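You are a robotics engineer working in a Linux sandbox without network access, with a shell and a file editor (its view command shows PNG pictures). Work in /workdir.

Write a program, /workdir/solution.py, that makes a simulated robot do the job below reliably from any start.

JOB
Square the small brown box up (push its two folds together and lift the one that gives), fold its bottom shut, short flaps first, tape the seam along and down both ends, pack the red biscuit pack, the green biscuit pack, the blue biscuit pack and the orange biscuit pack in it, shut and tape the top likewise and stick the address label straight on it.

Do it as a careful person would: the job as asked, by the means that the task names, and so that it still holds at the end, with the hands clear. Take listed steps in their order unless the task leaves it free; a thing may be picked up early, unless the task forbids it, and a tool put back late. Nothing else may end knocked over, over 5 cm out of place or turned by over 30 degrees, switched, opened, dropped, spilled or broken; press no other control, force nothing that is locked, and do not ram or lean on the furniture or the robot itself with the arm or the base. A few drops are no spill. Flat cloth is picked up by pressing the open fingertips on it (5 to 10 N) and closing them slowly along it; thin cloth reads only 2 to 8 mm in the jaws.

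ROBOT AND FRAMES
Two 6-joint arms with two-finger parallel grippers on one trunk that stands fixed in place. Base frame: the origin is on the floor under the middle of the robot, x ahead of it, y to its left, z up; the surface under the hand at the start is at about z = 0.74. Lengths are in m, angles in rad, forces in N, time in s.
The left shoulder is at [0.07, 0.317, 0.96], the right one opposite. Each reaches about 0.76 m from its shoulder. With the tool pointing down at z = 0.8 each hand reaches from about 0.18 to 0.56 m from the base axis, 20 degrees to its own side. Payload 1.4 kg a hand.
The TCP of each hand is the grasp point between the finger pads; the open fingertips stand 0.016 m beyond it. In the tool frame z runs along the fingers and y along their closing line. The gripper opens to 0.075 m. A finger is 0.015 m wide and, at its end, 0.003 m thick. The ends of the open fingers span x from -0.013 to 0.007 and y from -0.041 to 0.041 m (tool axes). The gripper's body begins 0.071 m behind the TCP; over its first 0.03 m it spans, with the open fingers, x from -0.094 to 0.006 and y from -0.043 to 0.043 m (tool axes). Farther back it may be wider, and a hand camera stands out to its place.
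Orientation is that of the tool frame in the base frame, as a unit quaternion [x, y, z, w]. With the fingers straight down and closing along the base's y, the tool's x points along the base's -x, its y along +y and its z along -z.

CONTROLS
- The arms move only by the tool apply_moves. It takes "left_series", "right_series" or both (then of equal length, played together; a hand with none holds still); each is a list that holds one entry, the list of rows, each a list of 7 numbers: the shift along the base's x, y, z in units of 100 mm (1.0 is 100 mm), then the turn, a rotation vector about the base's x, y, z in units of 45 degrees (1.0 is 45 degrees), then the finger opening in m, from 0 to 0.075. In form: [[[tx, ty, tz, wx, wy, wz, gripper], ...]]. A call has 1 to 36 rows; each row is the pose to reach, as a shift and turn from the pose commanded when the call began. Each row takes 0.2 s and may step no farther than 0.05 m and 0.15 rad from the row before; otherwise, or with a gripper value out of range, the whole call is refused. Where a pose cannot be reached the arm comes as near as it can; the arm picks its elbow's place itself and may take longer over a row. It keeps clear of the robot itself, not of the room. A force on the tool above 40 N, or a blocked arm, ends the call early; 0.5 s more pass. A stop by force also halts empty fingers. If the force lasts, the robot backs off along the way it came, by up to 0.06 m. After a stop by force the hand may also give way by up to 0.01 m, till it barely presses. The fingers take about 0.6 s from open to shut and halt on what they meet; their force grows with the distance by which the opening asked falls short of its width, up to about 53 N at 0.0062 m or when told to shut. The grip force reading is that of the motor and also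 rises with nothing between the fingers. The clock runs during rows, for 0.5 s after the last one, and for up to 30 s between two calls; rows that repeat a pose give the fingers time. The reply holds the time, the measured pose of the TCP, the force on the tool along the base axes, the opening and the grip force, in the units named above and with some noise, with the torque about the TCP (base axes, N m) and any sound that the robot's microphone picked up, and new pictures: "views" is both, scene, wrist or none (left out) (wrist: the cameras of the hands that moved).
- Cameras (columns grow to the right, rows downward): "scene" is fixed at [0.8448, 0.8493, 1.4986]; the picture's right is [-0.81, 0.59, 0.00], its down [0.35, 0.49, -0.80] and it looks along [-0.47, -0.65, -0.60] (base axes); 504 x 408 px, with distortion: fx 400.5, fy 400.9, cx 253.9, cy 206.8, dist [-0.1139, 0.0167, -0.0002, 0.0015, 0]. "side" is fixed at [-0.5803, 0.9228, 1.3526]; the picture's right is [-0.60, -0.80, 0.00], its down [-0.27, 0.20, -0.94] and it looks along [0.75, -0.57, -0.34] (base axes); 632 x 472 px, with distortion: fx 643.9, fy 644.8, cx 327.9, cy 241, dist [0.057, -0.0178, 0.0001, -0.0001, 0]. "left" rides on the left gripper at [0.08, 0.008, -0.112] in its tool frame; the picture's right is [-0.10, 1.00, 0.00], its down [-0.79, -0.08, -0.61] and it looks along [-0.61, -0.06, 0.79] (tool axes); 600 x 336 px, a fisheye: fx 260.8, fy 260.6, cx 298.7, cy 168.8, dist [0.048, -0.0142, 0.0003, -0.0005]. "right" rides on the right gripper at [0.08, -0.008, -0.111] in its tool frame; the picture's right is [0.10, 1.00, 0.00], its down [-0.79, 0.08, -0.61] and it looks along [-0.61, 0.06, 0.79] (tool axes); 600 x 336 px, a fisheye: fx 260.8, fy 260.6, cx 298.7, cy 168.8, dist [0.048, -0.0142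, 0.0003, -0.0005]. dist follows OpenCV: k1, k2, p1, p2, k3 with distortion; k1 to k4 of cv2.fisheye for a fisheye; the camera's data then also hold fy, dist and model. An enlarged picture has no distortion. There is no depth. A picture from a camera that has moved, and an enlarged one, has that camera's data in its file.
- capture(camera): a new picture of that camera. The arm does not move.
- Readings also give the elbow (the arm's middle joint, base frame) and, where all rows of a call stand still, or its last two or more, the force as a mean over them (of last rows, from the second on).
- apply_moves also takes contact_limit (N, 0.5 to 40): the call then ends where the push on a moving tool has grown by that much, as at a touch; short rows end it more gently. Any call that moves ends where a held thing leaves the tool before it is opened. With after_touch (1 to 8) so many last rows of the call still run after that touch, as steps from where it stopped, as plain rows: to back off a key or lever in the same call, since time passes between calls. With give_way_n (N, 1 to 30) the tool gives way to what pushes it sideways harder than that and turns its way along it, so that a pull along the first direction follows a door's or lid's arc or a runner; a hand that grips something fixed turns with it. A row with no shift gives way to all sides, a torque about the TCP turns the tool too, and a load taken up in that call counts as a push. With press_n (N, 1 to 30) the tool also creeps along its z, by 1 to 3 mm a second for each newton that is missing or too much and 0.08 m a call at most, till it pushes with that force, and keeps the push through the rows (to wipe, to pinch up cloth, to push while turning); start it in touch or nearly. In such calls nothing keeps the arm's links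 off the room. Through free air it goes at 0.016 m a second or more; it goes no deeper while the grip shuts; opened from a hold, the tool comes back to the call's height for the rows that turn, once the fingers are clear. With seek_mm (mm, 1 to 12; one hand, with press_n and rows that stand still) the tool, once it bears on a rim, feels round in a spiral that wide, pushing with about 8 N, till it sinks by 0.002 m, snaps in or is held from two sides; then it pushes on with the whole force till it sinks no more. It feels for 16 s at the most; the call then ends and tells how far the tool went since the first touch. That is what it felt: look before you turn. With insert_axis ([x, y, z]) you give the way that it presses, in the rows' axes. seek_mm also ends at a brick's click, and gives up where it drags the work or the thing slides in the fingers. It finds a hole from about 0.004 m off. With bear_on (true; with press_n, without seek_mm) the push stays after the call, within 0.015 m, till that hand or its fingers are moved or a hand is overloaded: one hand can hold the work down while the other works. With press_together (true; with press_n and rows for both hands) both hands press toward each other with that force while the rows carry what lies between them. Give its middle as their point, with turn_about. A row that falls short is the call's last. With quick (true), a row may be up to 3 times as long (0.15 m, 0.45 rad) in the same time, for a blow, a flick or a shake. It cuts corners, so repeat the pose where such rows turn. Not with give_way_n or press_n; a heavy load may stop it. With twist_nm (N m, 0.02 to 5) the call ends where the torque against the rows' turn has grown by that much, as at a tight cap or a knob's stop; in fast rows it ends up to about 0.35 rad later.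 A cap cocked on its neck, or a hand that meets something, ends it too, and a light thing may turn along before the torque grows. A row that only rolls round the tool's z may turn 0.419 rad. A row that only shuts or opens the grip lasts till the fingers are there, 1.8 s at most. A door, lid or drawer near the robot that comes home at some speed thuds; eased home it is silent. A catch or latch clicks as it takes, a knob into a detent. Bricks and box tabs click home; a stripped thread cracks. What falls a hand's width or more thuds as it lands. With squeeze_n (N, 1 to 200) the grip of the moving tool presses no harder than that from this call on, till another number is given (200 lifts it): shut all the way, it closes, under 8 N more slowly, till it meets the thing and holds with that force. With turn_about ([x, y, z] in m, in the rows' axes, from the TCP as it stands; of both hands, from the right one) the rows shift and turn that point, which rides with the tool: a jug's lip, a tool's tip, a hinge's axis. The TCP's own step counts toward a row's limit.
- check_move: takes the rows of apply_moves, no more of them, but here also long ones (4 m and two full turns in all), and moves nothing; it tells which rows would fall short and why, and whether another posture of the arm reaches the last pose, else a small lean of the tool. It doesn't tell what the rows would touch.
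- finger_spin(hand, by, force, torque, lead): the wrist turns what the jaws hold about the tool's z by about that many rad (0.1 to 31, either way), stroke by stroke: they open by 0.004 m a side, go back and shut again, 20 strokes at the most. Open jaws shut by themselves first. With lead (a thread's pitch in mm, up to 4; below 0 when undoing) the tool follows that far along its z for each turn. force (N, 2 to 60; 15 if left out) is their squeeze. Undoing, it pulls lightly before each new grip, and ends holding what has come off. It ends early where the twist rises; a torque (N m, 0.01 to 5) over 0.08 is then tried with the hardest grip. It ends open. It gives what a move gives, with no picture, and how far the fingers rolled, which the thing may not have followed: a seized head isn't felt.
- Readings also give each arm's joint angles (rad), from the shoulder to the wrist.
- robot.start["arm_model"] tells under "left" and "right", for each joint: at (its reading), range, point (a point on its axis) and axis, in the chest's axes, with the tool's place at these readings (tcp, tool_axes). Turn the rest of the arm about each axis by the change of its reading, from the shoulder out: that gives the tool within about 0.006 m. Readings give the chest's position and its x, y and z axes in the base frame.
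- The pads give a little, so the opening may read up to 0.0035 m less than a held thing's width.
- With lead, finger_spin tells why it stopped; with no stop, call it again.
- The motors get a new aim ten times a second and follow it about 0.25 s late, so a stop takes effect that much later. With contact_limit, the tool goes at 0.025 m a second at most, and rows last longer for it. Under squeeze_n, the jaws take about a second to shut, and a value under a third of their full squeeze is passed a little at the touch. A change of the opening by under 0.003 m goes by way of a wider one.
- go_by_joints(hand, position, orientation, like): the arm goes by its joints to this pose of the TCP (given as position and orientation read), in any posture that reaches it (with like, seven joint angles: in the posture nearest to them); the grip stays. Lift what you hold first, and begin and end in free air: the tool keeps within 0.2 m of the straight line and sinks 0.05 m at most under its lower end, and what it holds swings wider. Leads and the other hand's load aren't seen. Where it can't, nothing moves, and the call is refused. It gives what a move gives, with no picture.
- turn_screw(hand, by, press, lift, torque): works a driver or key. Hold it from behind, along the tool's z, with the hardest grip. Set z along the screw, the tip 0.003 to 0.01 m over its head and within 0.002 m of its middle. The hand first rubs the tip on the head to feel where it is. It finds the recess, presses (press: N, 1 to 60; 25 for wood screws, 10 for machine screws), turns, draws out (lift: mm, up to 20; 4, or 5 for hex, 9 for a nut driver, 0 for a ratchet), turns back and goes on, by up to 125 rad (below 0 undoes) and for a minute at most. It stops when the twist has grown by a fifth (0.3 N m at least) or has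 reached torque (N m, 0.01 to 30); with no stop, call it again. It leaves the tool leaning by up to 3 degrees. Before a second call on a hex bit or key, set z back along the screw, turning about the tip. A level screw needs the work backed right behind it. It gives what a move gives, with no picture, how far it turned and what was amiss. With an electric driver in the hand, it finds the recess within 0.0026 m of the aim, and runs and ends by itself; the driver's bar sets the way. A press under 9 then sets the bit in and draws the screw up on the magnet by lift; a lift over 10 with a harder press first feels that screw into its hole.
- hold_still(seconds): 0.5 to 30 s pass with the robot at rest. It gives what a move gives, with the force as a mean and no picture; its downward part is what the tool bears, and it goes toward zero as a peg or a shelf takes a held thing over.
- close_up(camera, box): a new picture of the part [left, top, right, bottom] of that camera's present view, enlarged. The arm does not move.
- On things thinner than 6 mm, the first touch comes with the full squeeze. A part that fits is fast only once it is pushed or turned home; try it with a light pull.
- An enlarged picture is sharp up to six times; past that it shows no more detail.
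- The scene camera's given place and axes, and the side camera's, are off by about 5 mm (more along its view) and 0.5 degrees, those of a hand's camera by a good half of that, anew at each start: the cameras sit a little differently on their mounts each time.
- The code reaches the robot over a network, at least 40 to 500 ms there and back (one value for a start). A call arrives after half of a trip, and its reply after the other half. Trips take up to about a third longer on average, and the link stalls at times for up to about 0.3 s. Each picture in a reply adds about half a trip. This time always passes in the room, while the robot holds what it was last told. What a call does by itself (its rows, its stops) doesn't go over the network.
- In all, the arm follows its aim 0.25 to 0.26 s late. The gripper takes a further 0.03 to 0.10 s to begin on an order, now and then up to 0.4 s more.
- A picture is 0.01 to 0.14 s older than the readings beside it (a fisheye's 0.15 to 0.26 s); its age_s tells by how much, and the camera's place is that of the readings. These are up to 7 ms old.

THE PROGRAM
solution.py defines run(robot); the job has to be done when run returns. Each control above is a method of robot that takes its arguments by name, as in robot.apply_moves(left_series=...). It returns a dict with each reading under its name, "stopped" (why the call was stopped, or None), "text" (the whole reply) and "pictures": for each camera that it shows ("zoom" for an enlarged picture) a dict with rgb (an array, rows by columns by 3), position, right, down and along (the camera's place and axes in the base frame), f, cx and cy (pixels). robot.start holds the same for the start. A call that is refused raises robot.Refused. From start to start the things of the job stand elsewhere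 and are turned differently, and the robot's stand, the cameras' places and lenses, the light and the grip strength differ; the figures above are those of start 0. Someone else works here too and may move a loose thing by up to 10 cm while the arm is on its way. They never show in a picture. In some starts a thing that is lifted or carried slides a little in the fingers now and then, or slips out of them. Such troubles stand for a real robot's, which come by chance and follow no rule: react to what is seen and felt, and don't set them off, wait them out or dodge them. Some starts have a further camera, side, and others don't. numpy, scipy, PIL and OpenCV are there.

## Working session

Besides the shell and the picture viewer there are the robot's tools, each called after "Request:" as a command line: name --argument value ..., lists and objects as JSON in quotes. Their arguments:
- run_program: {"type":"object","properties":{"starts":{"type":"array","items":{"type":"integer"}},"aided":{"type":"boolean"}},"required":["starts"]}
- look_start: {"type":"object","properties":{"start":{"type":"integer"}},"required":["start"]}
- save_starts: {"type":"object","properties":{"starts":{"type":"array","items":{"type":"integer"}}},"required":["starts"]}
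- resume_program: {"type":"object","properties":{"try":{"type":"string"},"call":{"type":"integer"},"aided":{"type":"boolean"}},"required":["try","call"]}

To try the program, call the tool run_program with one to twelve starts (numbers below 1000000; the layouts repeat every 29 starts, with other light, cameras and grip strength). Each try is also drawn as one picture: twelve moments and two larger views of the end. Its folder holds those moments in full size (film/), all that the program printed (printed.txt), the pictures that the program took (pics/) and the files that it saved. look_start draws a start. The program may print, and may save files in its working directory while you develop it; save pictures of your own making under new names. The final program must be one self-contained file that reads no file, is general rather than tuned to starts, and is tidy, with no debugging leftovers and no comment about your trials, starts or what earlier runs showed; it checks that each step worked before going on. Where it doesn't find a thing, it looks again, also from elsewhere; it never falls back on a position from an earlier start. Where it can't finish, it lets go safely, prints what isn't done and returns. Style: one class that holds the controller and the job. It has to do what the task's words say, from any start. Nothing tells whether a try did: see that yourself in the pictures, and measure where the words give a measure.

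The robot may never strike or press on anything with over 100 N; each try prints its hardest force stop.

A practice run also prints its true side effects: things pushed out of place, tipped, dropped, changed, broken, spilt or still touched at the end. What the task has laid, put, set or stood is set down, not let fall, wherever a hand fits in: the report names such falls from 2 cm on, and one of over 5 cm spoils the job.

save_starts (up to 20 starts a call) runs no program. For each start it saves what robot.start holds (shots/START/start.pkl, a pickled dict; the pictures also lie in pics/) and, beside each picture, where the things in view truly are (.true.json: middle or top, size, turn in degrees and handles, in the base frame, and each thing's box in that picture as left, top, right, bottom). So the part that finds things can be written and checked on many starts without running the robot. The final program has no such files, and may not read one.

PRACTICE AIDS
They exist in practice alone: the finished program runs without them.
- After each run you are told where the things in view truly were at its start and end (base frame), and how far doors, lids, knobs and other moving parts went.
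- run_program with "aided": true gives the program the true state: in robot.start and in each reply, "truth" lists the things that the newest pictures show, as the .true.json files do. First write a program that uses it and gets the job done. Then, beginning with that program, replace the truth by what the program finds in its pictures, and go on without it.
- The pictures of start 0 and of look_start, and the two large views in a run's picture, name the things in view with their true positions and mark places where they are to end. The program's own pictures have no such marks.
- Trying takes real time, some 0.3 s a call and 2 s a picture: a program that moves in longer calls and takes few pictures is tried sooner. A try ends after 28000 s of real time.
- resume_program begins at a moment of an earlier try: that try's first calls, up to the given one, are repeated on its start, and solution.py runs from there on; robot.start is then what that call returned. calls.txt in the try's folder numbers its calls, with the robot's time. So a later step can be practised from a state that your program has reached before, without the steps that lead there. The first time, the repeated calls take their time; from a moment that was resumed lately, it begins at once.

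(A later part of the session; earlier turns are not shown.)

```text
truly, at the end (base frame, m): small brown box middle [0.362, -0.029, 0.864], turned -29.0 degrees; red biscuit pack middle [0.591, 0.376, 0.767], turned -167.0 degrees; small brown box inside top [0.4, 0.038, 0.906], turned -29.0 degrees; green biscuit pack middle [0.562, 0.468, 0.767], turned -164.0 degrees; blue biscuit pack middle [0.454, 0.332, 0.767], turned -161.0 degrees; orange biscuit pack middle [0.425, 0.423, 0.767], turned -158.0 degrees; address label middle [0.55, -0.441, 0.823], turned -93.0 degrees; red tape gun middle [0.582, -0.169, 0.769], turned 144.0 degrees; small brown box right top flap middle [0.497, -0.017, 0.782], turned to 1.4 degrees (shut 90.0, open 0.0); small brown box right wall middle [0.497, -0.017, 0.864], turned to 89.8 degrees (shut 90.0, open 0.0); tape board middle [0.509, -0.359, 0.744], turned -93.0 degrees; small brown box left bottom flap middle [0.336, 0.074, 0.91], turned to 87.2 degrees (shut 90.0, open 0.0); small brown box left wall middle [0.303, 0.093, 0.864], turned to 89.8 degrees (shut 90.0, open 0.0); small brown box right bottom flap middle [0.464, 0.002, 0.91], turned to 87.2 degrees (shut 90.0, open 0.0); small brown box back bottom flap middle [0.423, 0.079, 0.935], turned to 52.4 degrees (shut 90.0, open 0.0); small brown box front top flap middle [0.362, -0.028, 0.778], turned to 0.8 degrees (shut 90.0, open 0.0)
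truly, parts that move: small brown box left bottom flap turns from 90 (shut) to 0 (open) degrees: 0 at the start, 0 to 118.2 on the way, 87.2 at the end; small brown box right bottom flap turns from 90 (shut) to 0 (open) degrees: -0 at the start, -0 to 119.6 on the way, 87.2 at the end; small brown box front bottom flap turns from 90 (shut) to 0 (open) degrees: 0 at the start, -0.3 to 90.3 on the way, 52.4 at the end; small brown box left wall turns from 90 (shut) to 0 (open) degrees: 2 at the start, 2 to 135 on the way, 89.8 at the end; small brown box back bottom flap turns from 90 (shut) to 0 (open) degrees: 0 at the start, -2 to 90.3 on the way, 52.4 at the end; small brown box back wall turns from 90 (shut) to 0 (open) degrees: 178 at the start, 45 to 178 on the way, 90.2 at the end; small brown box left top flap turns from 90 (shut) to 0 (open) degrees: 0 at the start, 0 to 3.9 on the way, 0.5 at the end; small brown box front top flap turns from 90 (shut) to 0 (open) degrees: 0 at the start, -0.5 to 2.5 on the way, 0.8 at the end
top); the commanded pose is now the measured one
Trouble: stopped in row 22 (right hand): the force on the tool passed its limit at 40 N (the readings are from after the stop); the commanded pose is now the measured one
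Trouble: stopped in row 18 (right hand): the force on the tool passed its limit at 40 N (the readings are from after the stop); the commanded pose is now the measured one
Trouble: giving up after five tries
Trouble: stopped in row 19 (right hand): the force on the tool passed its limit at 40 N (the readings are from after the stop); the commanded pose is now the measured one
Trouble: stopped in row 18 (right hand): the force on the tool passed its limit at 40 N (the readings are from after the stop); the commanded pose is now the measured one
Trouble: stopped in row 19 (right hand): the force on the tool passed its limit at 40 N (the readings are from after the stop); the commanded pose is now the measured one
Trouble: stopped in row 19 (right hand): the force on the tool passed its limit at 40 N (the readings are from after the stop); the commanded pose is now the measured one
Trouble: stopped in row 18 (right hand): the force on the tool passed its limit at 40 N (the readings are from after the stop); the commanded pose is now the measured one
Trouble: giving up after five tries
Trouble: stopped in row 19 (right hand): the force on the tool passed its limit at 40 N (the readings are from after the stop); the commanded pose is now the measured one
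Trouble: stopped in row 18 (right hand): the force on the tool passed its limit at 40 N (the readings are from after the stop); the commanded pose is now the measured one
Trouble: stopped in row 18 (right hand): the force on the tool passed its limit at 40 N (the readings are from after the stop); the commanded pose is now the measured one
Trouble: stopped in row 18 (right hand): the force on the tool passed its limit at 40 N (the readings are from after the stop); the commanded pose is now the measured one
Trouble: stopped in row 22 (right hand): the force on the tool passed its limit at 40 N (the readings are from after the stop); the commanded pose is now the measured one
Trouble: giving up after five tries
Not done: shut and tape the bottom; lay the box down; set it upright; pack the red pack; pack the green pack; pack the blue pack; pack the orange pack; fold the short top flaps; shut and tape the top; put the tape gun back; turn the box for the label; stick the label on; press the label on

start 123: the program ran to its end; ended at 1368 s after 646 calls; force stops 0; side effects: none; picture: runs/078_start123/film.png
truly, at the start (base frame, m): small brown box middle [0.491, 0.137, 0.742], turned -119.0 degrees; red biscuit pack middle [0.379, 0.447, 0.767], turned 50.0 degrees; small brown box inside top [0.454, 0.157, 0.818], turned -119.0 degrees; green biscuit pack middle [0.457, 0.39, 0.767], turned 53.0 degrees; blue biscuit pack middle [0.464, 0.563, 0.767], turned 56.0 degrees; orange biscuit pack middle [0.541, 0.507, 0.767], turned 59.0 degrees; address label middle [0.496, -0.378, 0.823], turned -88.0 degrees; small brown box right bottom flap middle [0.329, 0.016, 0.744], turned to -0.0 degrees (shut 90.0, open 0.0); small brown box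 back bottom flap middle [0.342, 0.048, 0.751], turned to 0.0 degrees (shut 90.0, open 0.0); small brown box back wall middle [0.418, 0.006, 0.751], turned to 178.0 degrees (shut 90.0, open 0.0); small brown box back top flap middle [0.493, -0.036, 0.751], turned to 0.0 degrees (shut 90.0, open 0.0); small brown box front bottom flap middle [0.416, 0.179, 0.742], turned to 0.0 degrees (shut 90.0, open 0.0); small brown box left bottom flap middle [0.436, 0.208, 0.748], turned to 0.0 degrees (shut 90.0, open 0.0); red tape gun middle [0.445, -0.217, 0.777], turned 7.0 degrees; small brown box left wall middle [0.508, 0.167, 0.748], turned to 2.0 degrees (shut 90.0, open 0.0); pack board middle [0.46, 0.477, 0.744], turned -36.0 degrees
truly, at the end (base frame, m): small brown box middle [0.451, 0.11, 0.79], turned -5.0 degrees; red biscuit pack middle [0.39, 0.08, 0.766], turned 1.0 degrees; small brown box inside top [0.444, 0.033, 0.748], turned -5.0 degrees; green biscuit pack middle [0.497, 0.071, 0.766], turned -9.0 degrees; blue biscuit pack middle [0.391, 0.018, 0.766], turned -6.0 degrees; orange biscuit pack middle [0.492, 0.004, 0.766], turned -4.0 degrees; address label middle [0.446, 0.008, 0.84], turned -95.0 degrees; small brown box left top flap middle [0.371, 0.04, 0.834], turned to 89.9 degrees (shut 90.0, open 0.0); red tape gun middle [0.443, -0.22, 0.777], turned 6.0 degrees; small brown box front top flap middle [0.448, 0.072, 0.838], turned to 90.2 degrees (shut 90.0, open 0.0); tape board middle [0.449, -0.299, 0.744], turned -88.0 degrees; small brown box left wall middle [0.333, 0.043, 0.79], turned to 90.1 degrees (shut 90.0, open 0.0); small brown box back wall middle [0.437, -0.043, 0.79], turned to 89.9 degrees (shut 90.0, open 0.0); small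 brown box back top flap middle [0.44, -0.005, 0.838], turned to 89.8 degrees (shut 90.0, open 0.0); label feeder middle [0.523, -0.377, 0.785], turned -88.0 degrees; small brown box left bottom flap middle [0.371, 0.04, 0.745], turned to 89.7 degrees (shut 90.0, open 0.0)
truly, parts that move: small brown box right bottom flap turns from 90 (shut) to 0 (open) degrees: -0 at the start, -0 to 119.8 on the way, 89.7 at the end; small brown box back bottom flap turns from 90 (shut) to 0 (open) degrees: 0 at the start, -0.9 to 90.3 on the way, 90 at the end; small brown box back wall turns from 90 (shut) to 0 (open) degrees: 178 at the start, 45 to 178 on the way, 89.9 at the end; small brown box back top flap turns from 90 (shut) to 0 (open) degrees: 0 at the start, -2.3 to 90.3 on the way, 89.8 at the end; small brown box front bottom flap turns from 90 (shut) to 0 (open) degrees: 0 at the start, -0.2 to 90.3 on the way, 90 at the end; small brown box left bottom flap turns from 90 (shut) to 0 (open) degrees: 0 at the start, 0 to 119.1 on the way, 89.7 at the end; small brown box left wall turns from 90 (shut) to 0 (open) degrees: 2 at the start, 2 to 135 on the way, 90.1 at the end; small brown box front top flap turns from 90 (shut) to 0 (open) degrees: 0 at the start, -1.9 to 90.3 on the way, 90.2 at the end

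start 125: the program ran to its end; ended at 1204 s after 678 calls; force stops 0; side effects: none; picture: runs/078_start125/film.png
truly, at the start (base frame, m): small brown box middle [0.49, 0.058, 0.742], turned -118.0 degrees; red biscuit pack middle [0.414, 0.339, 0.767], turned 74.0 degrees; small brown box inside top [0.453, 0.078, 0.818], turned -118.0 degrees; green biscuit pack middle [0.508, 0.32, 0.767], turned 77.0 degrees; blue biscuit pack middle [0.442, 0.48, 0.767], turned 80.0 degrees; orange biscuit pack middle [0.536, 0.461, 0.767], turned 83.0 degrees; address label middle [0.551, -0.531, 0.823], turned -88.0 degrees; small brown box back bottom flap middle [0.343, -0.033, 0.751], turned to 0.0 degrees (shut 90.0, open 0.0); small brown box right bottom flap middle [0.33, -0.066, 0.744], turned to -0.0 degrees (shut 90.0, open 0.0); small brown box back wall middle [0.419, -0.074, 0.751], turned to 178.0 degrees (shut 90.0, open 0.0); small brown box front bottom flap middle [0.414, 0.099, 0.742], turned to 0.0 degrees (shut 90.0, open 0.0); small brown box left bottom flap middle [0.434, 0.128, 0.748], turned to 0.0 degrees (shut 90.0, open 0.0); small brown box back top flap middle [0.495, -0.115, 0.751], turned to 0.0 degrees (shut 90.0, open 0.0); small brown box left wall middle [0.507, 0.089, 0.748], turned to 2.0 degrees (shut 90.0, open 0.0); small brown box front top flap middle [0.566, 0.017, 0.742], turned to 0.0 degrees (shut 90.0, open 0.0); small brown box left top flap middle [0.579, 0.05, 0.748], turned to 0.0 degrees (shut 90.0, open 0.0)
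truly, at the end (base frame, m): small brown box middle [0.436, 0.103, 0.79], turned -5.0 degrees; red biscuit pack middle [0.379, 0.071, 0.766], turned -179.0 degrees; small brown box inside top [0.43, 0.027, 0.748], turned -5.0 degrees; green biscuit pack middle [0.488, 0.064, 0.766], turned 169.0 degrees; blue biscuit pack middle [0.378, 0.011, 0.766], turned -5.0 degrees; orange biscuit pack middle [0.48, -0.001, 0.766], turned -4.0 degrees; address label middle [0.434, -0.002, 0.84], turned -95.0 degrees; small brown box left top flap middle [0.357, 0.033, 0.834], turned to 89.9 degrees (shut 90.0, open 0.0); small brown box front top flap middle [0.433, 0.065, 0.838], turned to 90.2 degrees (shut 90.0, open 0.0); small brown box left wall middle [0.319, 0.035, 0.79], turned to 89.2 degrees (shut 90.0, open 0.0); small brown box back wall middle [0.425, -0.05, 0.79], turned to 90.8 degrees (shut 90.0, open 0.0); small brown box back top flap middle [0.428, -0.012, 0.838], turned to 89.7 degrees (shut 90.0, open 0.0); small brown box left bottom flap middle [0.357, 0.033, 0.745], turned to 89.7 degrees (shut 90.0, open 0.0); red tape gun middle [0.498, -0.374, 0.777], turned 6.0 degrees; pack board middle [0.475, 0.4, 0.744], turned -11.0 degrees; small brown box front bottom flap middle [0.433, 0.065, 0.742], turned to 90.0 degrees (shut 90.0, open 0.0)
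truly, parts that move: small brown box back bottom flap turns from 90 (shut) to 0 (open) degrees: 0 at the start, -3.4 to 90.3 on the way, 90 at the end; small brown box right bottom flap turns from 90 (shut) to 0 (open) degrees: -0 at the start, -0 to 120 on the way, 89.7 at the end; small brown box back wall turns from 90 (shut) to 0 (open) degrees: 178 at the start, 45 to 178 on the way, 90.8 at the end; small brown box front bottom flap turns from 90 (shut) to 0 (open) degrees: 0 at the start, -1.5 to 90.3 on the way, 90 at the end; small brown box left bottom flap turns from 90 (shut) to 0 (open) degrees: 0 at the start, 0 to 120.9 on the way, 89.7 at the end; small brown box back top flap turns from 90 (shut) to 0 (open) degrees: 0 at the start, -1.9 to 90.3 on the way, 89.7 at the end; small brown box left wall turns from 90 (shut) to 0 (open) degrees: 2 at the start, 2 to 135 on the way, 89.2 at the end; small brown box front top flap turns from 90 (shut) to 0 (open) degrees: 0 at the start, -2.5 to 90.3 on the way, 90.2 at the end
Trouble: missed the red

start 127: the program ran to its end; ended at 536 s after 234 calls; force stops 0; side effects: none; picture: runs/078_start127/film.png
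truly, at the start (base frame, m): small brown box middle [0.432, 0.034, 0.742], turned -14.0 degrees; red biscuit pack middle [0.504, 0.47, 0.767], turned -106.0 degrees; small brown box inside top [0.422, -0.007, 0.818], turned -14.0 degrees; green biscuit pack middle [0.41, 0.488, 0.767], turned -103.0 degrees; blue biscuit pack middle [0.476, 0.329, 0.767], turned -100.0 degrees; orange biscuit pack middle [0.382, 0.347, 0.767], turned -97.0 degrees; address label middle [0.575, -0.533, 0.823], turned -86.0 degrees; small brown box left bottom flap middle [0.378, -0.038, 0.748], turned to 0.0 degrees (shut 90.0, open 0.0); small brown box left wall middle [0.398, 0.042, 0.748], turned to 2.0 degrees (shut 90.0, open 0.0); small brown box front bottom flap middle [0.411, -0.05, 0.742], turned to 0.0 degrees (shut 90.0, open 0.0); pack board middle [0.443, 0.408, 0.744], turned 169.0 degrees; small brown box left top flap middle [0.418, 0.122, 0.748], turned to 0.0 degrees (shut 90.0, open 0.0); small brown box front top flap middle [0.453, 0.117, 0.742], turned to 0.0 degrees (shut 90.0, open 0.0); small brown box back bottom flap middle [0.557, -0.087, 0.751], turned to 0.0 degrees (shut 90.0, open 0.0); small brown box back wall middle [0.578, -0.003, 0.751], turned to 178.0 degrees (shut 90.0, open 0.0); small brown box back top flap middle [0.599, 0.081, 0.751], turned to 0.0 degrees (shut 90.0, open 0.0)
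truly, at the end (base frame, m): small brown box middle [0.419, 0.05, 0.742], turned -86.0 degrees; red biscuit pack middle [0.504, 0.47, 0.767], turned -106.0 degrees; small brown box inside top [0.377, 0.048, 0.818], turned -86.0 degrees; green biscuit pack middle [0.41, 0.488, 0.767], turned -103.0 degrees; blue biscuit pack middle [0.476, 0.329, 0.767], turned -100.0 degrees; orange biscuit pack middle [0.382, 0.347, 0.767], turned -97.0 degrees; address label middle [0.575, -0.533, 0.823], turned -86.0 degrees; small brown box back bottom flap middle [0.341, -0.094, 0.802], turned to 0.4 degrees (shut 90.0, open 0.0); small brown box right bottom flap middle [0.348, -0.135, 0.77], turned to 0.0 degrees (shut 90.0, open 0.0); small brown box left bottom flap middle [0.334, 0.086, 0.774], turned to 0.0 degrees (shut 90.0, open 0.0); small brown box back wall middle [0.427, -0.088, 0.802], turned to 157.8 degrees (shut 90.0, open 0.0); small brown box right wall middle [0.43, -0.13, 0.77], turned to 22.2 degrees (shut 90.0, open 0.0); small brown box left wall middle [0.416, 0.091, 0.774], turned to 22.2 degrees (shut 90.0, open 0.0); pack board middle [0.443, 0.408, 0.744], turned 169.0 degrees; small brown box front bottom flap middle [0.333, 0.045, 0.742], turned to 0.1 degrees (shut 90.0, open 0.0); small brown box back top flap middle [0.514, -0.083, 0.802], turned to 0.0 degrees (shut 90.0, open 0.0)
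truly, parts that move: small brown box left bottom flap turns from 90 (shut) to 0 (open) degrees: 0 at the start, 0 to 0 on the way, 0 at the end; small brown box left wall turns from 90 (shut) to 0 (open) degrees: 2 at the start, 2 to 95.2 on the way, 22.2 at the end; small brown box front bottom flap turns from 90 (shut) to 0 (open) degrees: 0 at the start, 0 to 0.1 on the way, 0.1 at the end; small brown box left top flap turns from 90 (shut) to 0 (open) degrees: 0 at the start, 0 to 4.1 on the way, 1.2 at the end; small brown box front top flap turns from 90 (shut) to 0 (open) degrees: 0 at the start, 0 to 0.1 on the way, 0.1 at the end; small brown box back bottom flap turns from 90 (shut) to 0 (open) degrees: 0 at the start, 0 to 0.5 on the way, 0.4 at the end; small brown box back wall turns from 90 (shut) to 0 (open) degrees: 178 at the start, 84.8 to 178 on the way, 157.8 at the end; small brown box back top flap turns from 90 (shut) to 0 (open) degrees: 0 at the start, 0 to 0 on the way, 0 at the end
Trouble: cannot find the box
Trouble: cannot find the box
Trouble: cannot find the box
Trouble: cannot find the box
Trouble: cannot find the box
Not done: square the box up; stand it on end; lay the tape gun ready; fold the short bottom flaps; shut and tape the bottom; lay the box down; set it upright; pack the red pack; pack the green pack; pack the blue pack; pack the orange pack; fold the short top flaps; shut and tape the top; put the tape gun back; turn the box for the label; stick the label on; press the label on

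start 129: the program ran to its end; ended at 1145 s after 649 calls; force stops 0; side effects: none; picture: runs/078_start129/film.png
truly, at the start (base frame, m): small brown box middle [0.474, 0.022, 0.742], turned -159.0 degrees; red biscuit pack middle [0.37, 0.426, 0.767], turned -93.0 degrees; small brown box inside top [0.459, 0.061, 0.818], turned -159.0 degrees; green biscuit pack middle [0.274, 0.423, 0.767], turned -90.0 degrees; blue biscuit pack middle [0.375, 0.282, 0.767], turned -87.0 degrees; orange biscuit pack middle [0.279, 0.279, 0.767], turned -84.0 degrees; address label middle [0.468, -0.481, 0.823], turned -88.0 degrees; red tape gun middle [0.415, -0.321, 0.777], turned 7.0 degrees; tape board middle [0.42, -0.403, 0.744], turned -88.0 degrees; label feeder middle [0.494, -0.48, 0.785], turned -88.0 degrees; pack board middle [0.324, 0.353, 0.744], turned -178.0 degrees; small brown box back bottom flap middle [0.303, 0.049, 0.751], turned to 0.0 degrees (shut 90.0, open 0.0); small brown box front bottom flap middle [0.443, 0.102, 0.742], turned to 0.0 degrees (shut 90.0, open 0.0); small brown box left bottom flap middle [0.477, 0.111, 0.748], turned to 0.0 degrees (shut 90.0, open 0.0); small brown box right bottom flap middle [0.272, 0.032, 0.744], turned to -0.0 degrees (shut 90.0, open 0.0); small brown box right top flap middle [0.331, -0.122, 0.744], turned to -0.0 degrees (shut 90.0, open 0.0)
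truly, at the end (base frame, m): small brown box middle [0.448, 0.088, 0.79], turned -4.0 degrees; red biscuit pack middle [0.386, 0.055, 0.766], turned 0.0 degrees; small brown box inside top [0.442, 0.011, 0.748], turned -4.0 degrees; green biscuit pack middle [0.496, 0.051, 0.766], turned 170.0 degrees; blue biscuit pack middle [0.384, -0.006, 0.766], turned 176.0 degrees; orange biscuit pack middle [0.492, -0.016, 0.766], turned -3.0 degrees; address label middle [0.447, -0.015, 0.84], turned -94.0 degrees; pack board middle [0.324, 0.352, 0.744], turned -178.0 degrees; red tape gun middle [0.41, -0.319, 0.777], turned 8.0 degrees; small brown box left top flap middle [0.369, 0.017, 0.834], turned to 89.9 degrees (shut 90.0, open 0.0); small brown box front top flap middle [0.445, 0.05, 0.838], turned to 90.2 degrees (shut 90.0, open 0.0); small brown box back top flap middle [0.441, -0.028, 0.838], turned to 89.9 degrees (shut 90.0, open 0.0); small brown box back wall middle [0.438, -0.066, 0.79], turned to 90.7 degrees (shut 90.0, open 0.0); small brown box left wall middle [0.331, 0.019, 0.79], turned to 89.3 degrees (shut 90.0, open 0.0); tape board middle [0.42, -0.403, 0.744], turned -88.0 degrees; small brown box left bottom flap middle [0.369, 0.017, 0.745], turned to 89.7 degrees (shut 90.0, open 0.0)
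truly, parts that move: small brown box back bottom flap turns from 90 (shut) to 0 (open) degrees: 0 at the start, -1.4 to 90.3 on the way, 90 at the end; small brown box front bottom flap turns from 90 (shut) to 0 (open) degrees: 0 at the start, -0.3 to 90.3 on the way, 90 at the end; small brown box left bottom flap turns from 90 (shut) to 0 (open) degrees: 0 at the start, 0 to 118.8 on the way, 89.7 at the end; small brown box right bottom flap turns from 90 (shut) to 0 (open) degrees: -0 at the start, -0 to 117.2 on the way, 89.7 at the end; small brown box right top flap turns from 90 (shut) to 0 (open) degrees: -0 at the start, -0 to 113.6 on the way, 89.9 at the end; small brown box back top flap turns from 90 (shut) to 0 (open) degrees: 0 at the start, -1.7 to 90.3 on the way, 89.9 at the end; small brown box right wall turns from 90 (shut) to 0 (open) degrees: 2 at the start, 2 to 135 on the way, 89.3 at the end; small brown box back wall turns from 90 (shut) to 0 (open) degrees: 178 at the start, 45 to 178 on the way, 90.7 at the end

start 132: the program ran to its end; ended at 1367 s after 665 calls; force stops 0; side effects: none; picture: runs/078_start132/film.png
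truly, at the start (base frame, m): small brown box middle [0.413, 0.043, 0.742], turned -5.0 degrees; red biscuit pack middle [0.511, 0.414, 0.767], turned -76.0 degrees; small brown box inside top [0.409, 0.001, 0.818], turned -5.0 degrees; green biscuit pack middle [0.42, 0.383, 0.767], turned -73.0 degrees; blue biscuit pack middle [0.557, 0.278, 0.767], turned -70.0 degrees; orange biscuit pack middle [0.466, 0.247, 0.767], turned -67.0 degrees; address label middle [0.495, -0.486, 0.823], turned -88.0 degrees; small brown box left bottom flap middle [0.371, -0.036, 0.748], turned to 0.0 degrees (shut 90.0, open 0.0); small brown box front bottom flap middle [0.405, -0.043, 0.742], turned to 0.0 degrees (shut 90.0, open 0.0); small brown box left wall middle [0.378, 0.046, 0.748], turned to 2.0 degrees (shut 90.0, open 0.0); small brown box left top flap middle [0.385, 0.128, 0.748], turned to 0.0 degrees (shut 90.0, open 0.0); small brown box back bottom flap middle [0.555, -0.056, 0.751], turned to 0.0 degrees (shut 90.0, open 0.0); small brown box front top flap middle [0.42, 0.129, 0.742], turned to 0.0 degrees (shut 90.0, open 0.0); red tape gun middle [0.444, -0.325, 0.777], turned 7.0 degrees; small brown box back wall middle [0.562, 0.03, 0.751], turned to 178.0 degrees (shut 90.0, open 0.0); small brown box back top flap middle [0.569, 0.116, 0.751], turned to 0.0 degrees (shut 90.0, open 0.0)
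truly, at the end (base frame, m): small brown box middle [0.446, 0.041, 0.79], turned -5.0 degrees; red biscuit pack middle [0.386, 0.01, 0.766], turned -5.0 degrees; small brown box inside top [0.439, -0.035, 0.748], turned -5.0 degrees; green biscuit pack middle [0.495, 0.002, 0.766], turned -9.0 degrees; blue biscuit pack middle [0.381, -0.052, 0.766], turned 174.0 degrees; orange biscuit pack middle [0.485, -0.062, 0.766], turned -4.0 degrees; address label middle [0.441, -0.065, 0.84], turned -95.0 degrees; small brown box back top flap middle [0.439, -0.074, 0.838], turned to 89.8 degrees (shut 90.0, open 0.0); small brown box left top flap middle [0.367, -0.028, 0.834], turned to 89.9 degrees (shut 90.0, open 0.0); red tape gun middle [0.441, -0.329, 0.777], turned 4.0 degrees; small brown box back wall middle [0.435, -0.112, 0.79], turned to 91.3 degrees (shut 90.0, open 0.0); small brown box left wall middle [0.329, -0.025, 0.79], turned to 88.7 degrees (shut 90.0, open 0.0); pack board middle [0.491, 0.331, 0.744], turned -160.0 degrees; tape board middle [0.448, -0.407, 0.744], turned -88.0 degrees; small brown box front top flap middle [0.443, 0.003, 0.838], turned to 90.2 degrees (shut 90.0, open 0.0); small brown box left bottom flap middle [0.367, -0.028, 0.745], turned to 89.7 degrees (shut 90.0, open 0.0)
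truly, parts that move: small brown box left bottom flap turns from 90 (shut) to 0 (open) degrees: 0 at the start, 0 to 118.1 on the way, 89.7 at the end; small brown box front bottom flap turns from 90 (shut) to 0 (open) degrees: 0 at the start, -0.4 to 90.3 on the way, 90 at the end; small brown box left wall turns from 90 (shut) to 0 (open) degrees: 2 at the start, 2 to 135 on the way, 88.7 at the end; small brown box left top flap turns from 90 (shut) to 0 (open) degrees: 0 at the start, 0 to 116.5 on the way, 89.9 at the end; small brown box back bottom flap turns from 90 (shut) to 0 (open) degrees: 0 at the start, -1.7 to 90.3 on the way, 90 at the end; small brown box front top flap turns from 90 (shut) to 0 (open) degrees: 0 at the start, -2.1 to 90.3 on the way, 90.2 at the end; small brown box back wall turns from 90 (shut) to 0 (open) degrees: 178 at the start, 45 to 178 on the way, 91.3 at the end; small brown box back top flap turns from 90 (shut) to 0 (open) degrees: 0 at the start, -0.9 to 90.3 on the way, 89.8 at the end

start 134: the program ran to its end; ended at 1292 s after 607 calls; force stops 0; side effects: order carton back is still touched; order carton back bottom is still touched; order carton front top is still touched; picture: runs/078_start134/film.png
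truly, at the start (base frame, m): small brown box middle [0.445, 0.205, 0.742], turned -90.0 degrees; red biscuit pack middle [0.47, 0.515, 0.767], turned 104.0 degrees; small brown box inside top [0.402, 0.205, 0.818], turned -90.0 degrees; green biscuit pack middle [0.561, 0.545, 0.767], turned 107.0 degrees; blue biscuit pack middle [0.425, 0.651, 0.767], turned 110.0 degrees; orange biscuit pack middle [0.516, 0.681, 0.767], turned 113.0 degrees; address label middle [0.5, -0.335, 0.823], turned -90.0 degrees; small brown box back bottom flap middle [0.358, 0.055, 0.751], turned to 0.0 degrees (shut 90.0, open 0.0); small brown box back wall middle [0.445, 0.055, 0.751], turned to 178.0 degrees (shut 90.0, open 0.0); small brown box front bottom flap middle [0.358, 0.205, 0.742], turned to 0.0 degrees (shut 90.0, open 0.0); small brown box left bottom flap middle [0.362, 0.24, 0.748], turned to 0.0 degrees (shut 90.0, open 0.0); small brown box back top flap middle [0.531, 0.055, 0.751], turned to 0.0 degrees (shut 90.0, open 0.0); red tape gun middle [0.454, -0.173, 0.777], turned 5.0 degrees; small brown box left wall middle [0.445, 0.24, 0.748], turned to 2.0 degrees (shut 90.0, open 0.0); pack board middle [0.493, 0.598, 0.744], turned 18.0 degrees; small brown box front top flap middle [0.531, 0.205, 0.742], turned to 0.0 degrees (shut 90.0, open 0.0)
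truly, at the end (base frame, m): small brown box middle [0.296, 0.275, 0.869], turned -31.0 degrees; red biscuit pack middle [0.237, 0.262, 0.876], turned 152.0 degrees; small brown box inside top [0.23, 0.228, 0.836], turned -31.0 degrees; green biscuit pack middle [0.298, 0.228, 0.807], turned 152.0 degrees; blue biscuit pack middle [0.206, 0.213, 0.872], turned 152.0 degrees; orange biscuit pack middle [0.267, 0.178, 0.803], turned 152.0 degrees; address label middle [0.5, -0.335, 0.823], turned -90.0 degrees; small brown box left top flap middle [0.244, 0.214, 0.962], turned to 65.1 degrees (shut 90.0, open 0.0); small brown box front top flap middle [0.346, 0.239, 0.93], turned to 1.1 degrees (shut 90.0, open 0.0); small brown box left wall middle [0.187, 0.251, 0.943], turned to 88.4 degrees (shut 90.0, open 0.0); small brown box left bottom flap middle [0.186, 0.256, 0.885], turned to 89.6 degrees (shut 90.0, open 0.0); small brown box front bottom flap middle [0.247, 0.263, 0.833], turned to 88.9 degrees (shut 90.0, open 0.0); small brown box back top flap middle [0.264, 0.109, 0.921], turned to -0.9 degrees (shut 90.0, open 0.0); small brown box right top flap middle [0.339, 0.155, 0.853], turned to 60.4 degrees (shut 90.0, open 0.0); small brown box back wall middle [0.215, 0.145, 0.86], turned to 91.6 degrees (shut 90.0, open 0.0); small brown box back bottom flap middle [0.207, 0.198, 0.826], turned to 87.6 degrees (shut 90.0, open 0.0)
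truly, parts that move: small brown box back bottom flap turns from 90 (shut) to 0 (open) degrees: 0 at the start, -2.1 to 90.3 on the way, 87.6 at the end; small brown box back wall turns from 90 (shut) to 0 (open) degrees: 178 at the start, 45 to 178 on the way, 91.6 at the end; small brown box front bottom flap turns from 90 (shut) to 0 (open) degrees: 0 at the start, -0.4 to 90.3 on the way, 88.9 at the end; small brown box left bottom flap turns from 90 (shut) to 0 (open) degrees: 0 at the start, 0 to 116.1 on the way, 89.6 at the end; small brown box back top flap turns from 90 (shut) to 0 (open) degrees: 0 at the start, -2.5 to 1.5 on the way, -0.9 at the end; small brown box left wall turns from 90 (shut) to 0 (open) degrees: 2 at the start, 2 to 135 on the way, 88.4 at the end; small brown box front top flap turns from 90 (shut) to 0 (open) degrees: 0 at the start, -4.7 to 45.6 on the way, 1.1 at the end; small brown box left top flap turns from 90 (shut) to 0 (open) degrees: 0 at the start, 0 to 123.7 on the way, 65.1 at the end
Trouble: stopped in row 7 (right hand): the held thing left the tool; the commanded pose is now the measured one
Trouble: a pose is out of reach
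Trouble: cannot find the box
Trouble: cannot find the box
Trouble: cannot find the box
Trouble: cannot find the box
Not done: shut and tape the top; put the tape gun back; turn the box for the label; stick the label on; press the label on
```

View /workdir/runs/078_start110/film.png

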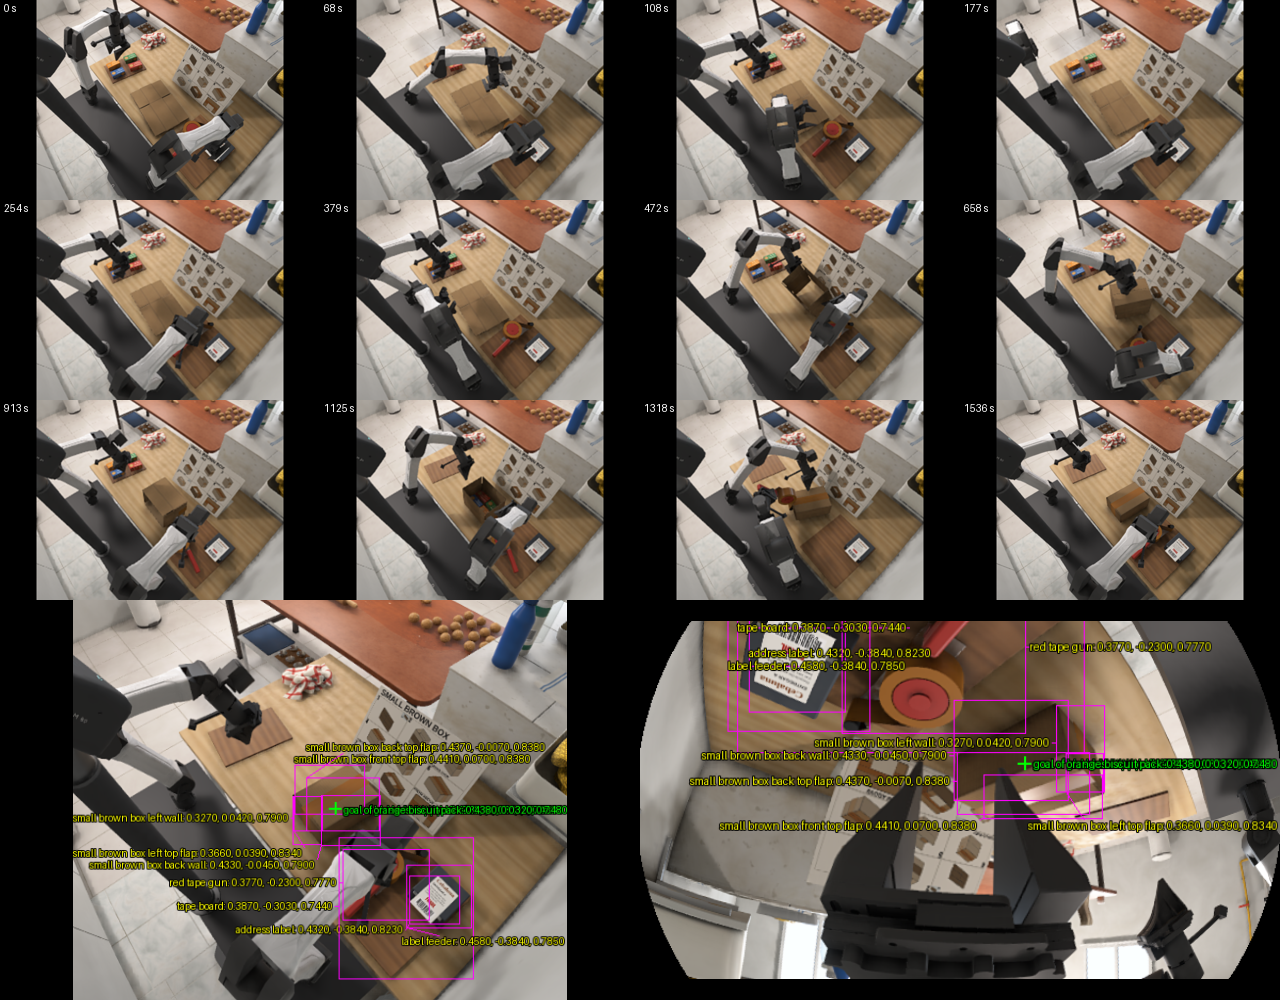

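View /workdir/runs/078_start121/film.png

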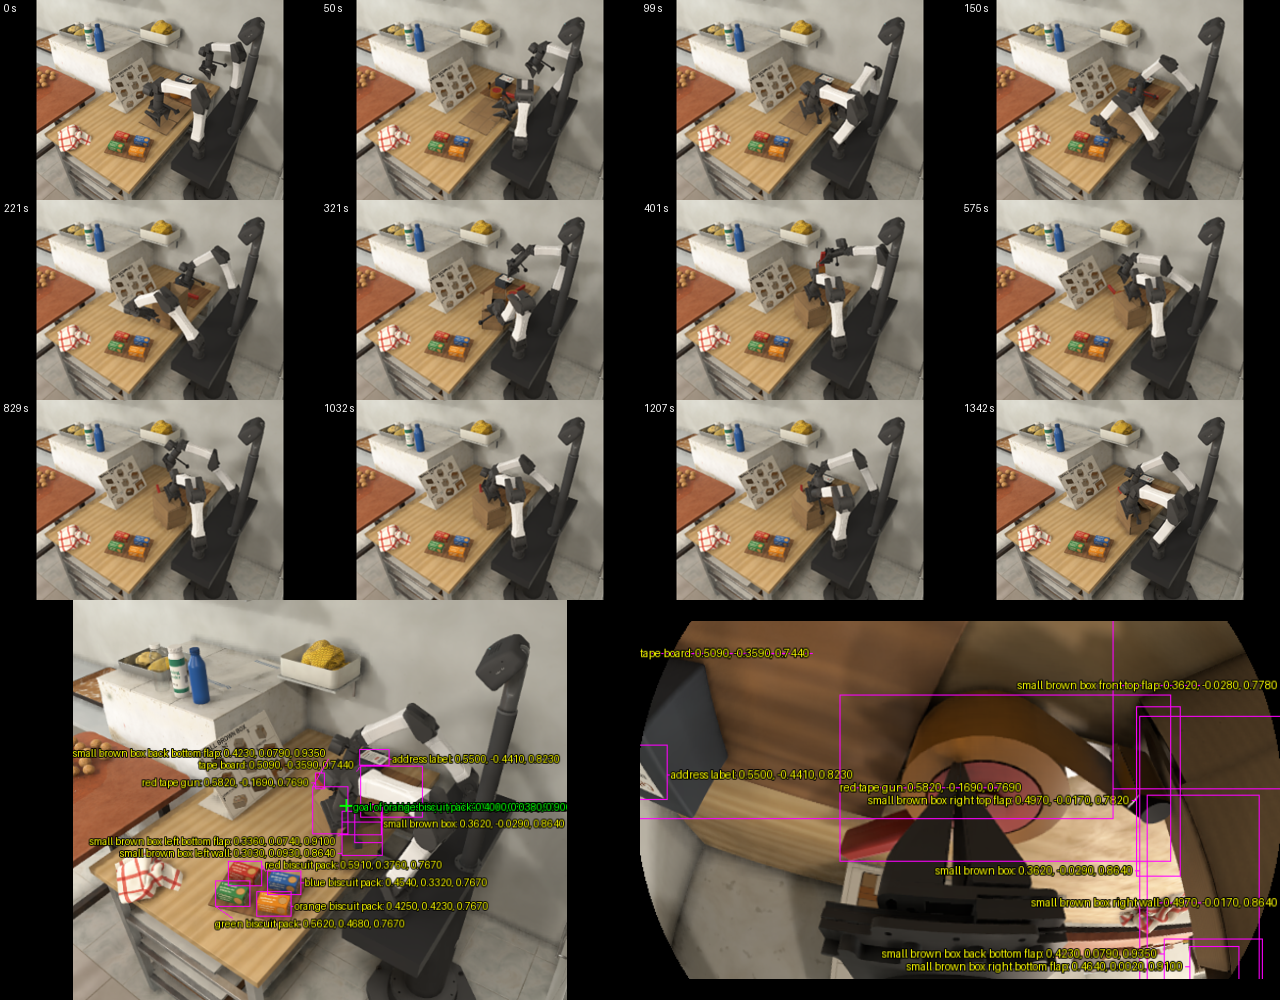

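View /workdir/runs/078_start127/film.png

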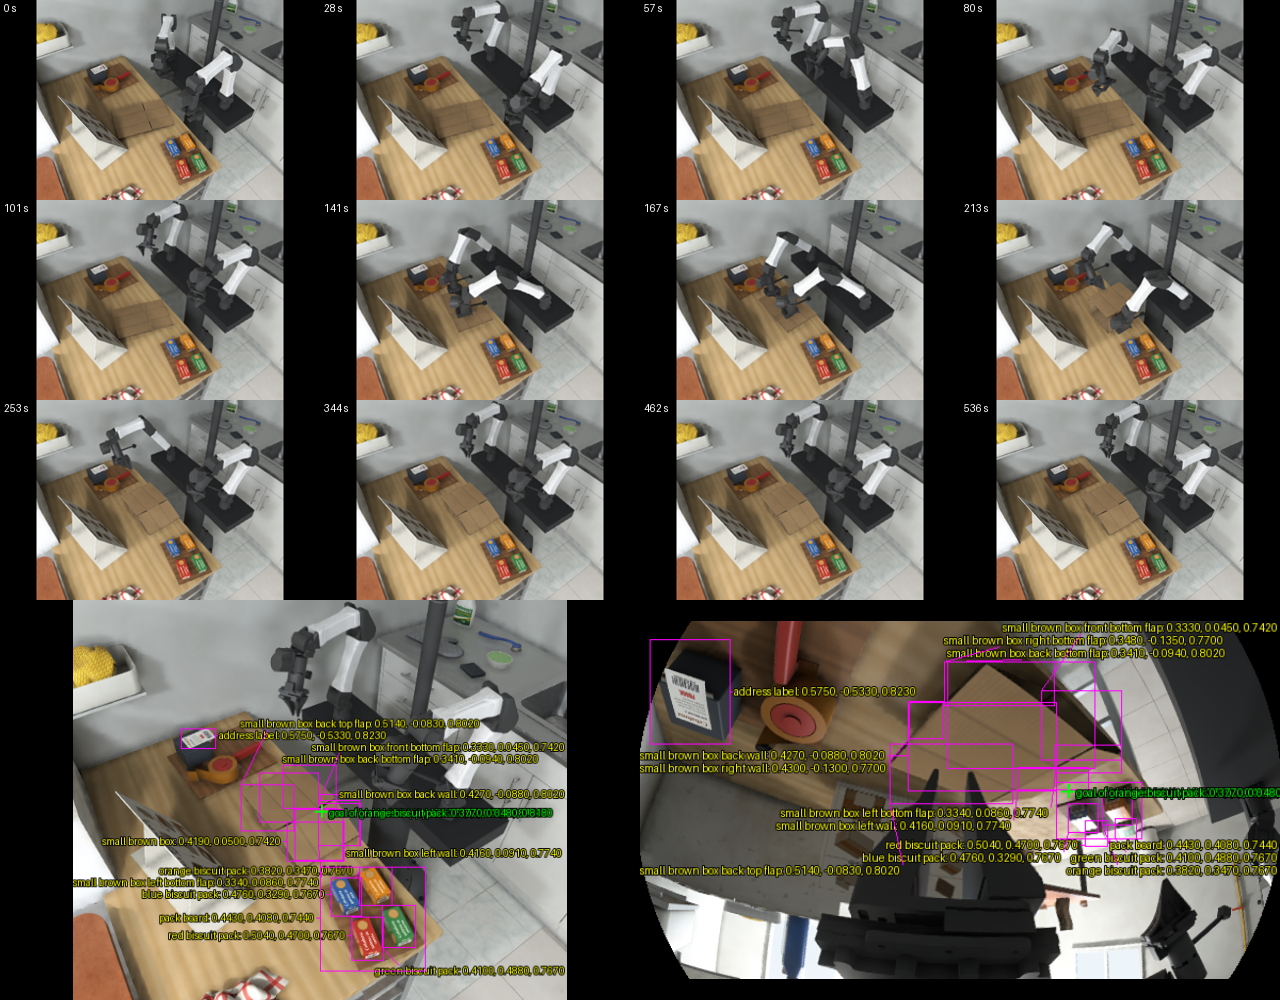

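View /workdir/runs/078_start134/film.png

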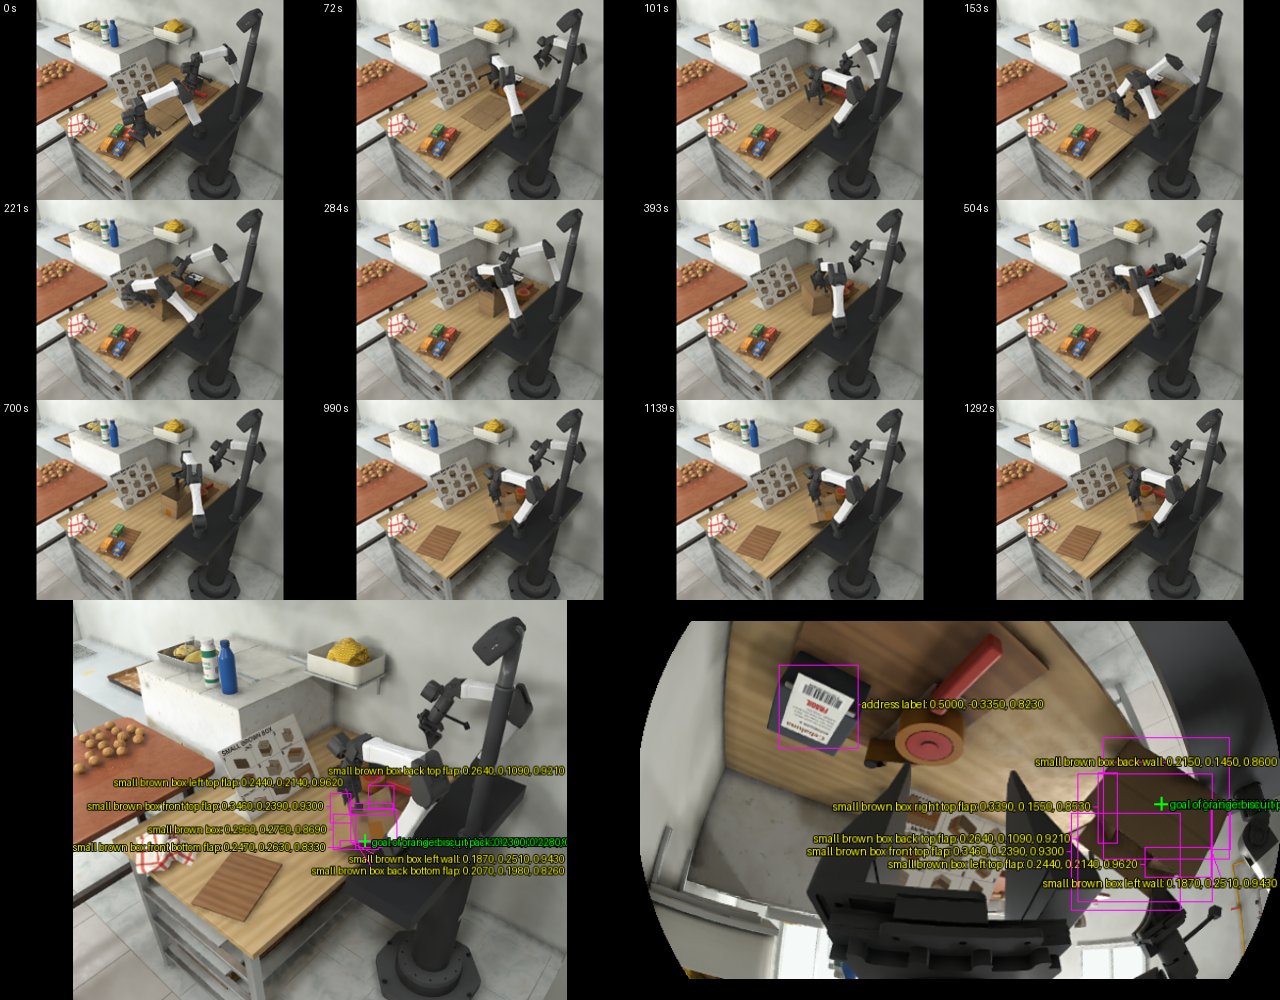

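```bash
cd /workdir; cut -c1-130 runs/078_start121/printed.txt | head -12; sed -n '/def take_label/,/def recover/p' packer.py; tail -n 32 runs/078_start110/calls.txt | cut -c1-150; ls runs/078_start110/pics | tail -n 24 | tr '\n' ' '
```

```text
Trouble: stopped in row 8 (right hand): the held thing left the tool; the commanded pose is now the measured one
Trouble: stopped in row 17 (right hand): the force on the tool passed its limit at 40 N (the readings are from after the stop); th
Trouble: stopped in row 19 (right hand): the force on the tool passed its limit at 40 N (the readings are from after the stop); th
Trouble: stopped in row 18 (right hand): the force on the tool passed its limit at 40 N (the readings are from after the stop); th
Trouble: cannot get at the gun
Trouble: stopped in row 18 (right hand): the force on the tool passed its limit at 40 N (the readings are from after the stop); th
Trouble: giving up after five tries
Trouble: stopped in row 19 (right hand): the force on the tool passed its limit at 40 N (the readings are from after the stop); th
Trouble: stopped in row 18 (right hand): the force on the tool passed its limit at 40 N (the readings are from after the stop); th
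Trouble: stopped in row 19 (right hand): the force on the tool passed its limit at 40 N (the readings are from after the stop); th
Trouble: stopped in row 22 (right hand): the force on the tool passed its limit at 40 N (the readings are from after the stop); th
Trouble: stopped in row 18 (right hand): the force on the tool passed its limit at 40 N (the readings are from after the stop); th
    def take_label(self):
        """Pinch the label's free end and peel it off the feeder."""
        right = self.right

        def at(ahead, up, pitch=28):
            middle, frame = self.placed("feeder")
            return self.level(middle + frame @ [ahead - 0.047, 0, up - 0.001], self.known["feeder"][3], pitch)

        self.swing(self.left, np.array([0.31, 0.42, 1.0]), aim(-50, 25))
        self.swing(right, *at(-0.04, 0.07), 0.034)
        self.come_to("feeder", ("right",), lambda: self.go(right, at(-0.04, 0.03), at(-0.03, 0.005)))
        self.go(right, at(-0.012, 0), at(0, 0), step=0.008, hold=1)
        # The lower finger bends the end up to the fingers' slant before they shut.
        self.go(right, (*at(0.003, 0.008), 0.012), step=0.002, hold=1, squeeze_n=20)
        with suppress(RuntimeError):  # the first touch on thin paper can trip the force stop
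            self.go(right, (*at(0.004, 0.011), 0), hold=4)
        self.go(right, at(0.004, 0.016), step=0.005, hold=2)
        if self.width(right) > 0.002:
            self.go(right, at(0, 0), (None, None, 0.034), hold=2)
            raise RuntimeError("the fingers met the feeder")
        self.go(right, at(0.005, 0.05), at(0.015, 0.09), step=0.008)
        self.go(right, at(0.015, 0.15, 15), step=0.012)

    def stick_label(self):
        """Set the label's free end on the box and lower the rest, along the seam and beside it."""
        right = self.right

        def at(angle, up=0.0, back=0.0):
            ahead = -self.frame[:, 1]
            end = self.rim + self.frame @ [-0.028, -0.057, self.CARD]
            tip = end + 0.102 * (sin(angle) * UP - cos(angle) * ahead) + up * UP - back * ahead
            return self.level(tip, heading(ahead))

        def above():
            self.take_frame()
            self.swing(right, *at(41, 0.04), turn=4.6, step=0.025)

        self.come_to("box", ("scene", "left"), above)
        self.take_frame()
        self.go(right, at(41, 0.02), at(41), *[at(angle) for angle in (30, 20, 10, 2)], step=0.006)
        self.go(right, (*at(2, 0.005), 0.01), hold=2)
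        self.go(right, at(2, 0.006, 0.015), at(2, 0.008, 0.04), step=0.005)
        self.go(right, at(2, 0.06, 0.05))

    def is_labelled(self):
        self.expect("label", self.rim + self.frame @ [-0.028, 0, 0.003], heading(self.frame[:, 1]),
                    spread=(0.008, 0.008, 0.002, 4, 1, 1))
        return self.glance("label", radius=0.04)

    def label(self):
        self.take_label()
        self.stick_label()
        if not self.is_labelled():
            raise RuntimeError("the label is not on the box")

    def press_label(self):
        """Press the label on with the fingertips, and take the hands away."""
        right, (middle, frame) = self.right, self.placed("label")
        axes = rz(heading(-self.frame[:, 1])) @ aim(0, 12)
        for along in (-0.04, 0, 0.04):
            p = by_tip(axes, middle + along * frame[:, 0])[0]
            self.go(right, (p + 0.02 * UP, axes, 0.04))
            self.go(right, (p,), (p, None, None, -5 * UP), step=0.008, hold=2)
            self.go(right, (p + 0.02 * UP, None, None, ZERO))
        self.stand_back()
        if abs(wrap(heading(frame[:, 0]) - heading(self.frame[:, 1]))) > 8:
            print("Not done: the label is on the box, but not straight.")

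    # ------------------------------------------------------------------ the job

    def recover(self, arms):
859 1484.3 s apply_moves
860 1485.8 s apply_moves
861 1487.0 s apply_moves
862 1489.8 s apply_moves
863 1491.6 s apply_moves
864 1496.6 s apply_moves
865 1497.6 s hold_still
866 1497.7 s close_up
867 1497.8 s capture
868 1503.2 s apply_moves
869 1504.3 s apply_moves
870 1506.9 s apply_moves
871 1508.1 s apply_moves
872 1509.2 s hold_still
873 1509.2 s close_up
874 1509.3 s capture
875 1509.4 s capture
876 1515.6 s apply_moves
877 1517.5 s apply_moves
878 1518.5 s apply_moves
879 1519.5 s apply_moves
880 1521.5 s apply_moves
881 1522.5 s apply_moves
882 1523.4 s apply_moves
883 1525.4 s apply_moves
884 1526.4 s apply_moves
885 1527.6 s apply_moves
886 1529.1 s apply_moves
887 1530.9 s apply_moves
888 1531.7 s go_by_joints
889 1534.7 s apply_moves
890 1535.5 s go_by_joints
893_zoom.json 893_zoom.png 894_left.json 894_left.png 895_right.json 895_right.png 905_zoom.json 905_zoom.png 906_left.json 906_left.png 907_right.json 907_right.png 912_right.json 912_right.png 921_zoom.json 921_zoom.png 922_left.json 922_left.png 928_zoom.json 928_zoom.png 929_left.json 929_left.png 930_right.json 930_right.png 
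```

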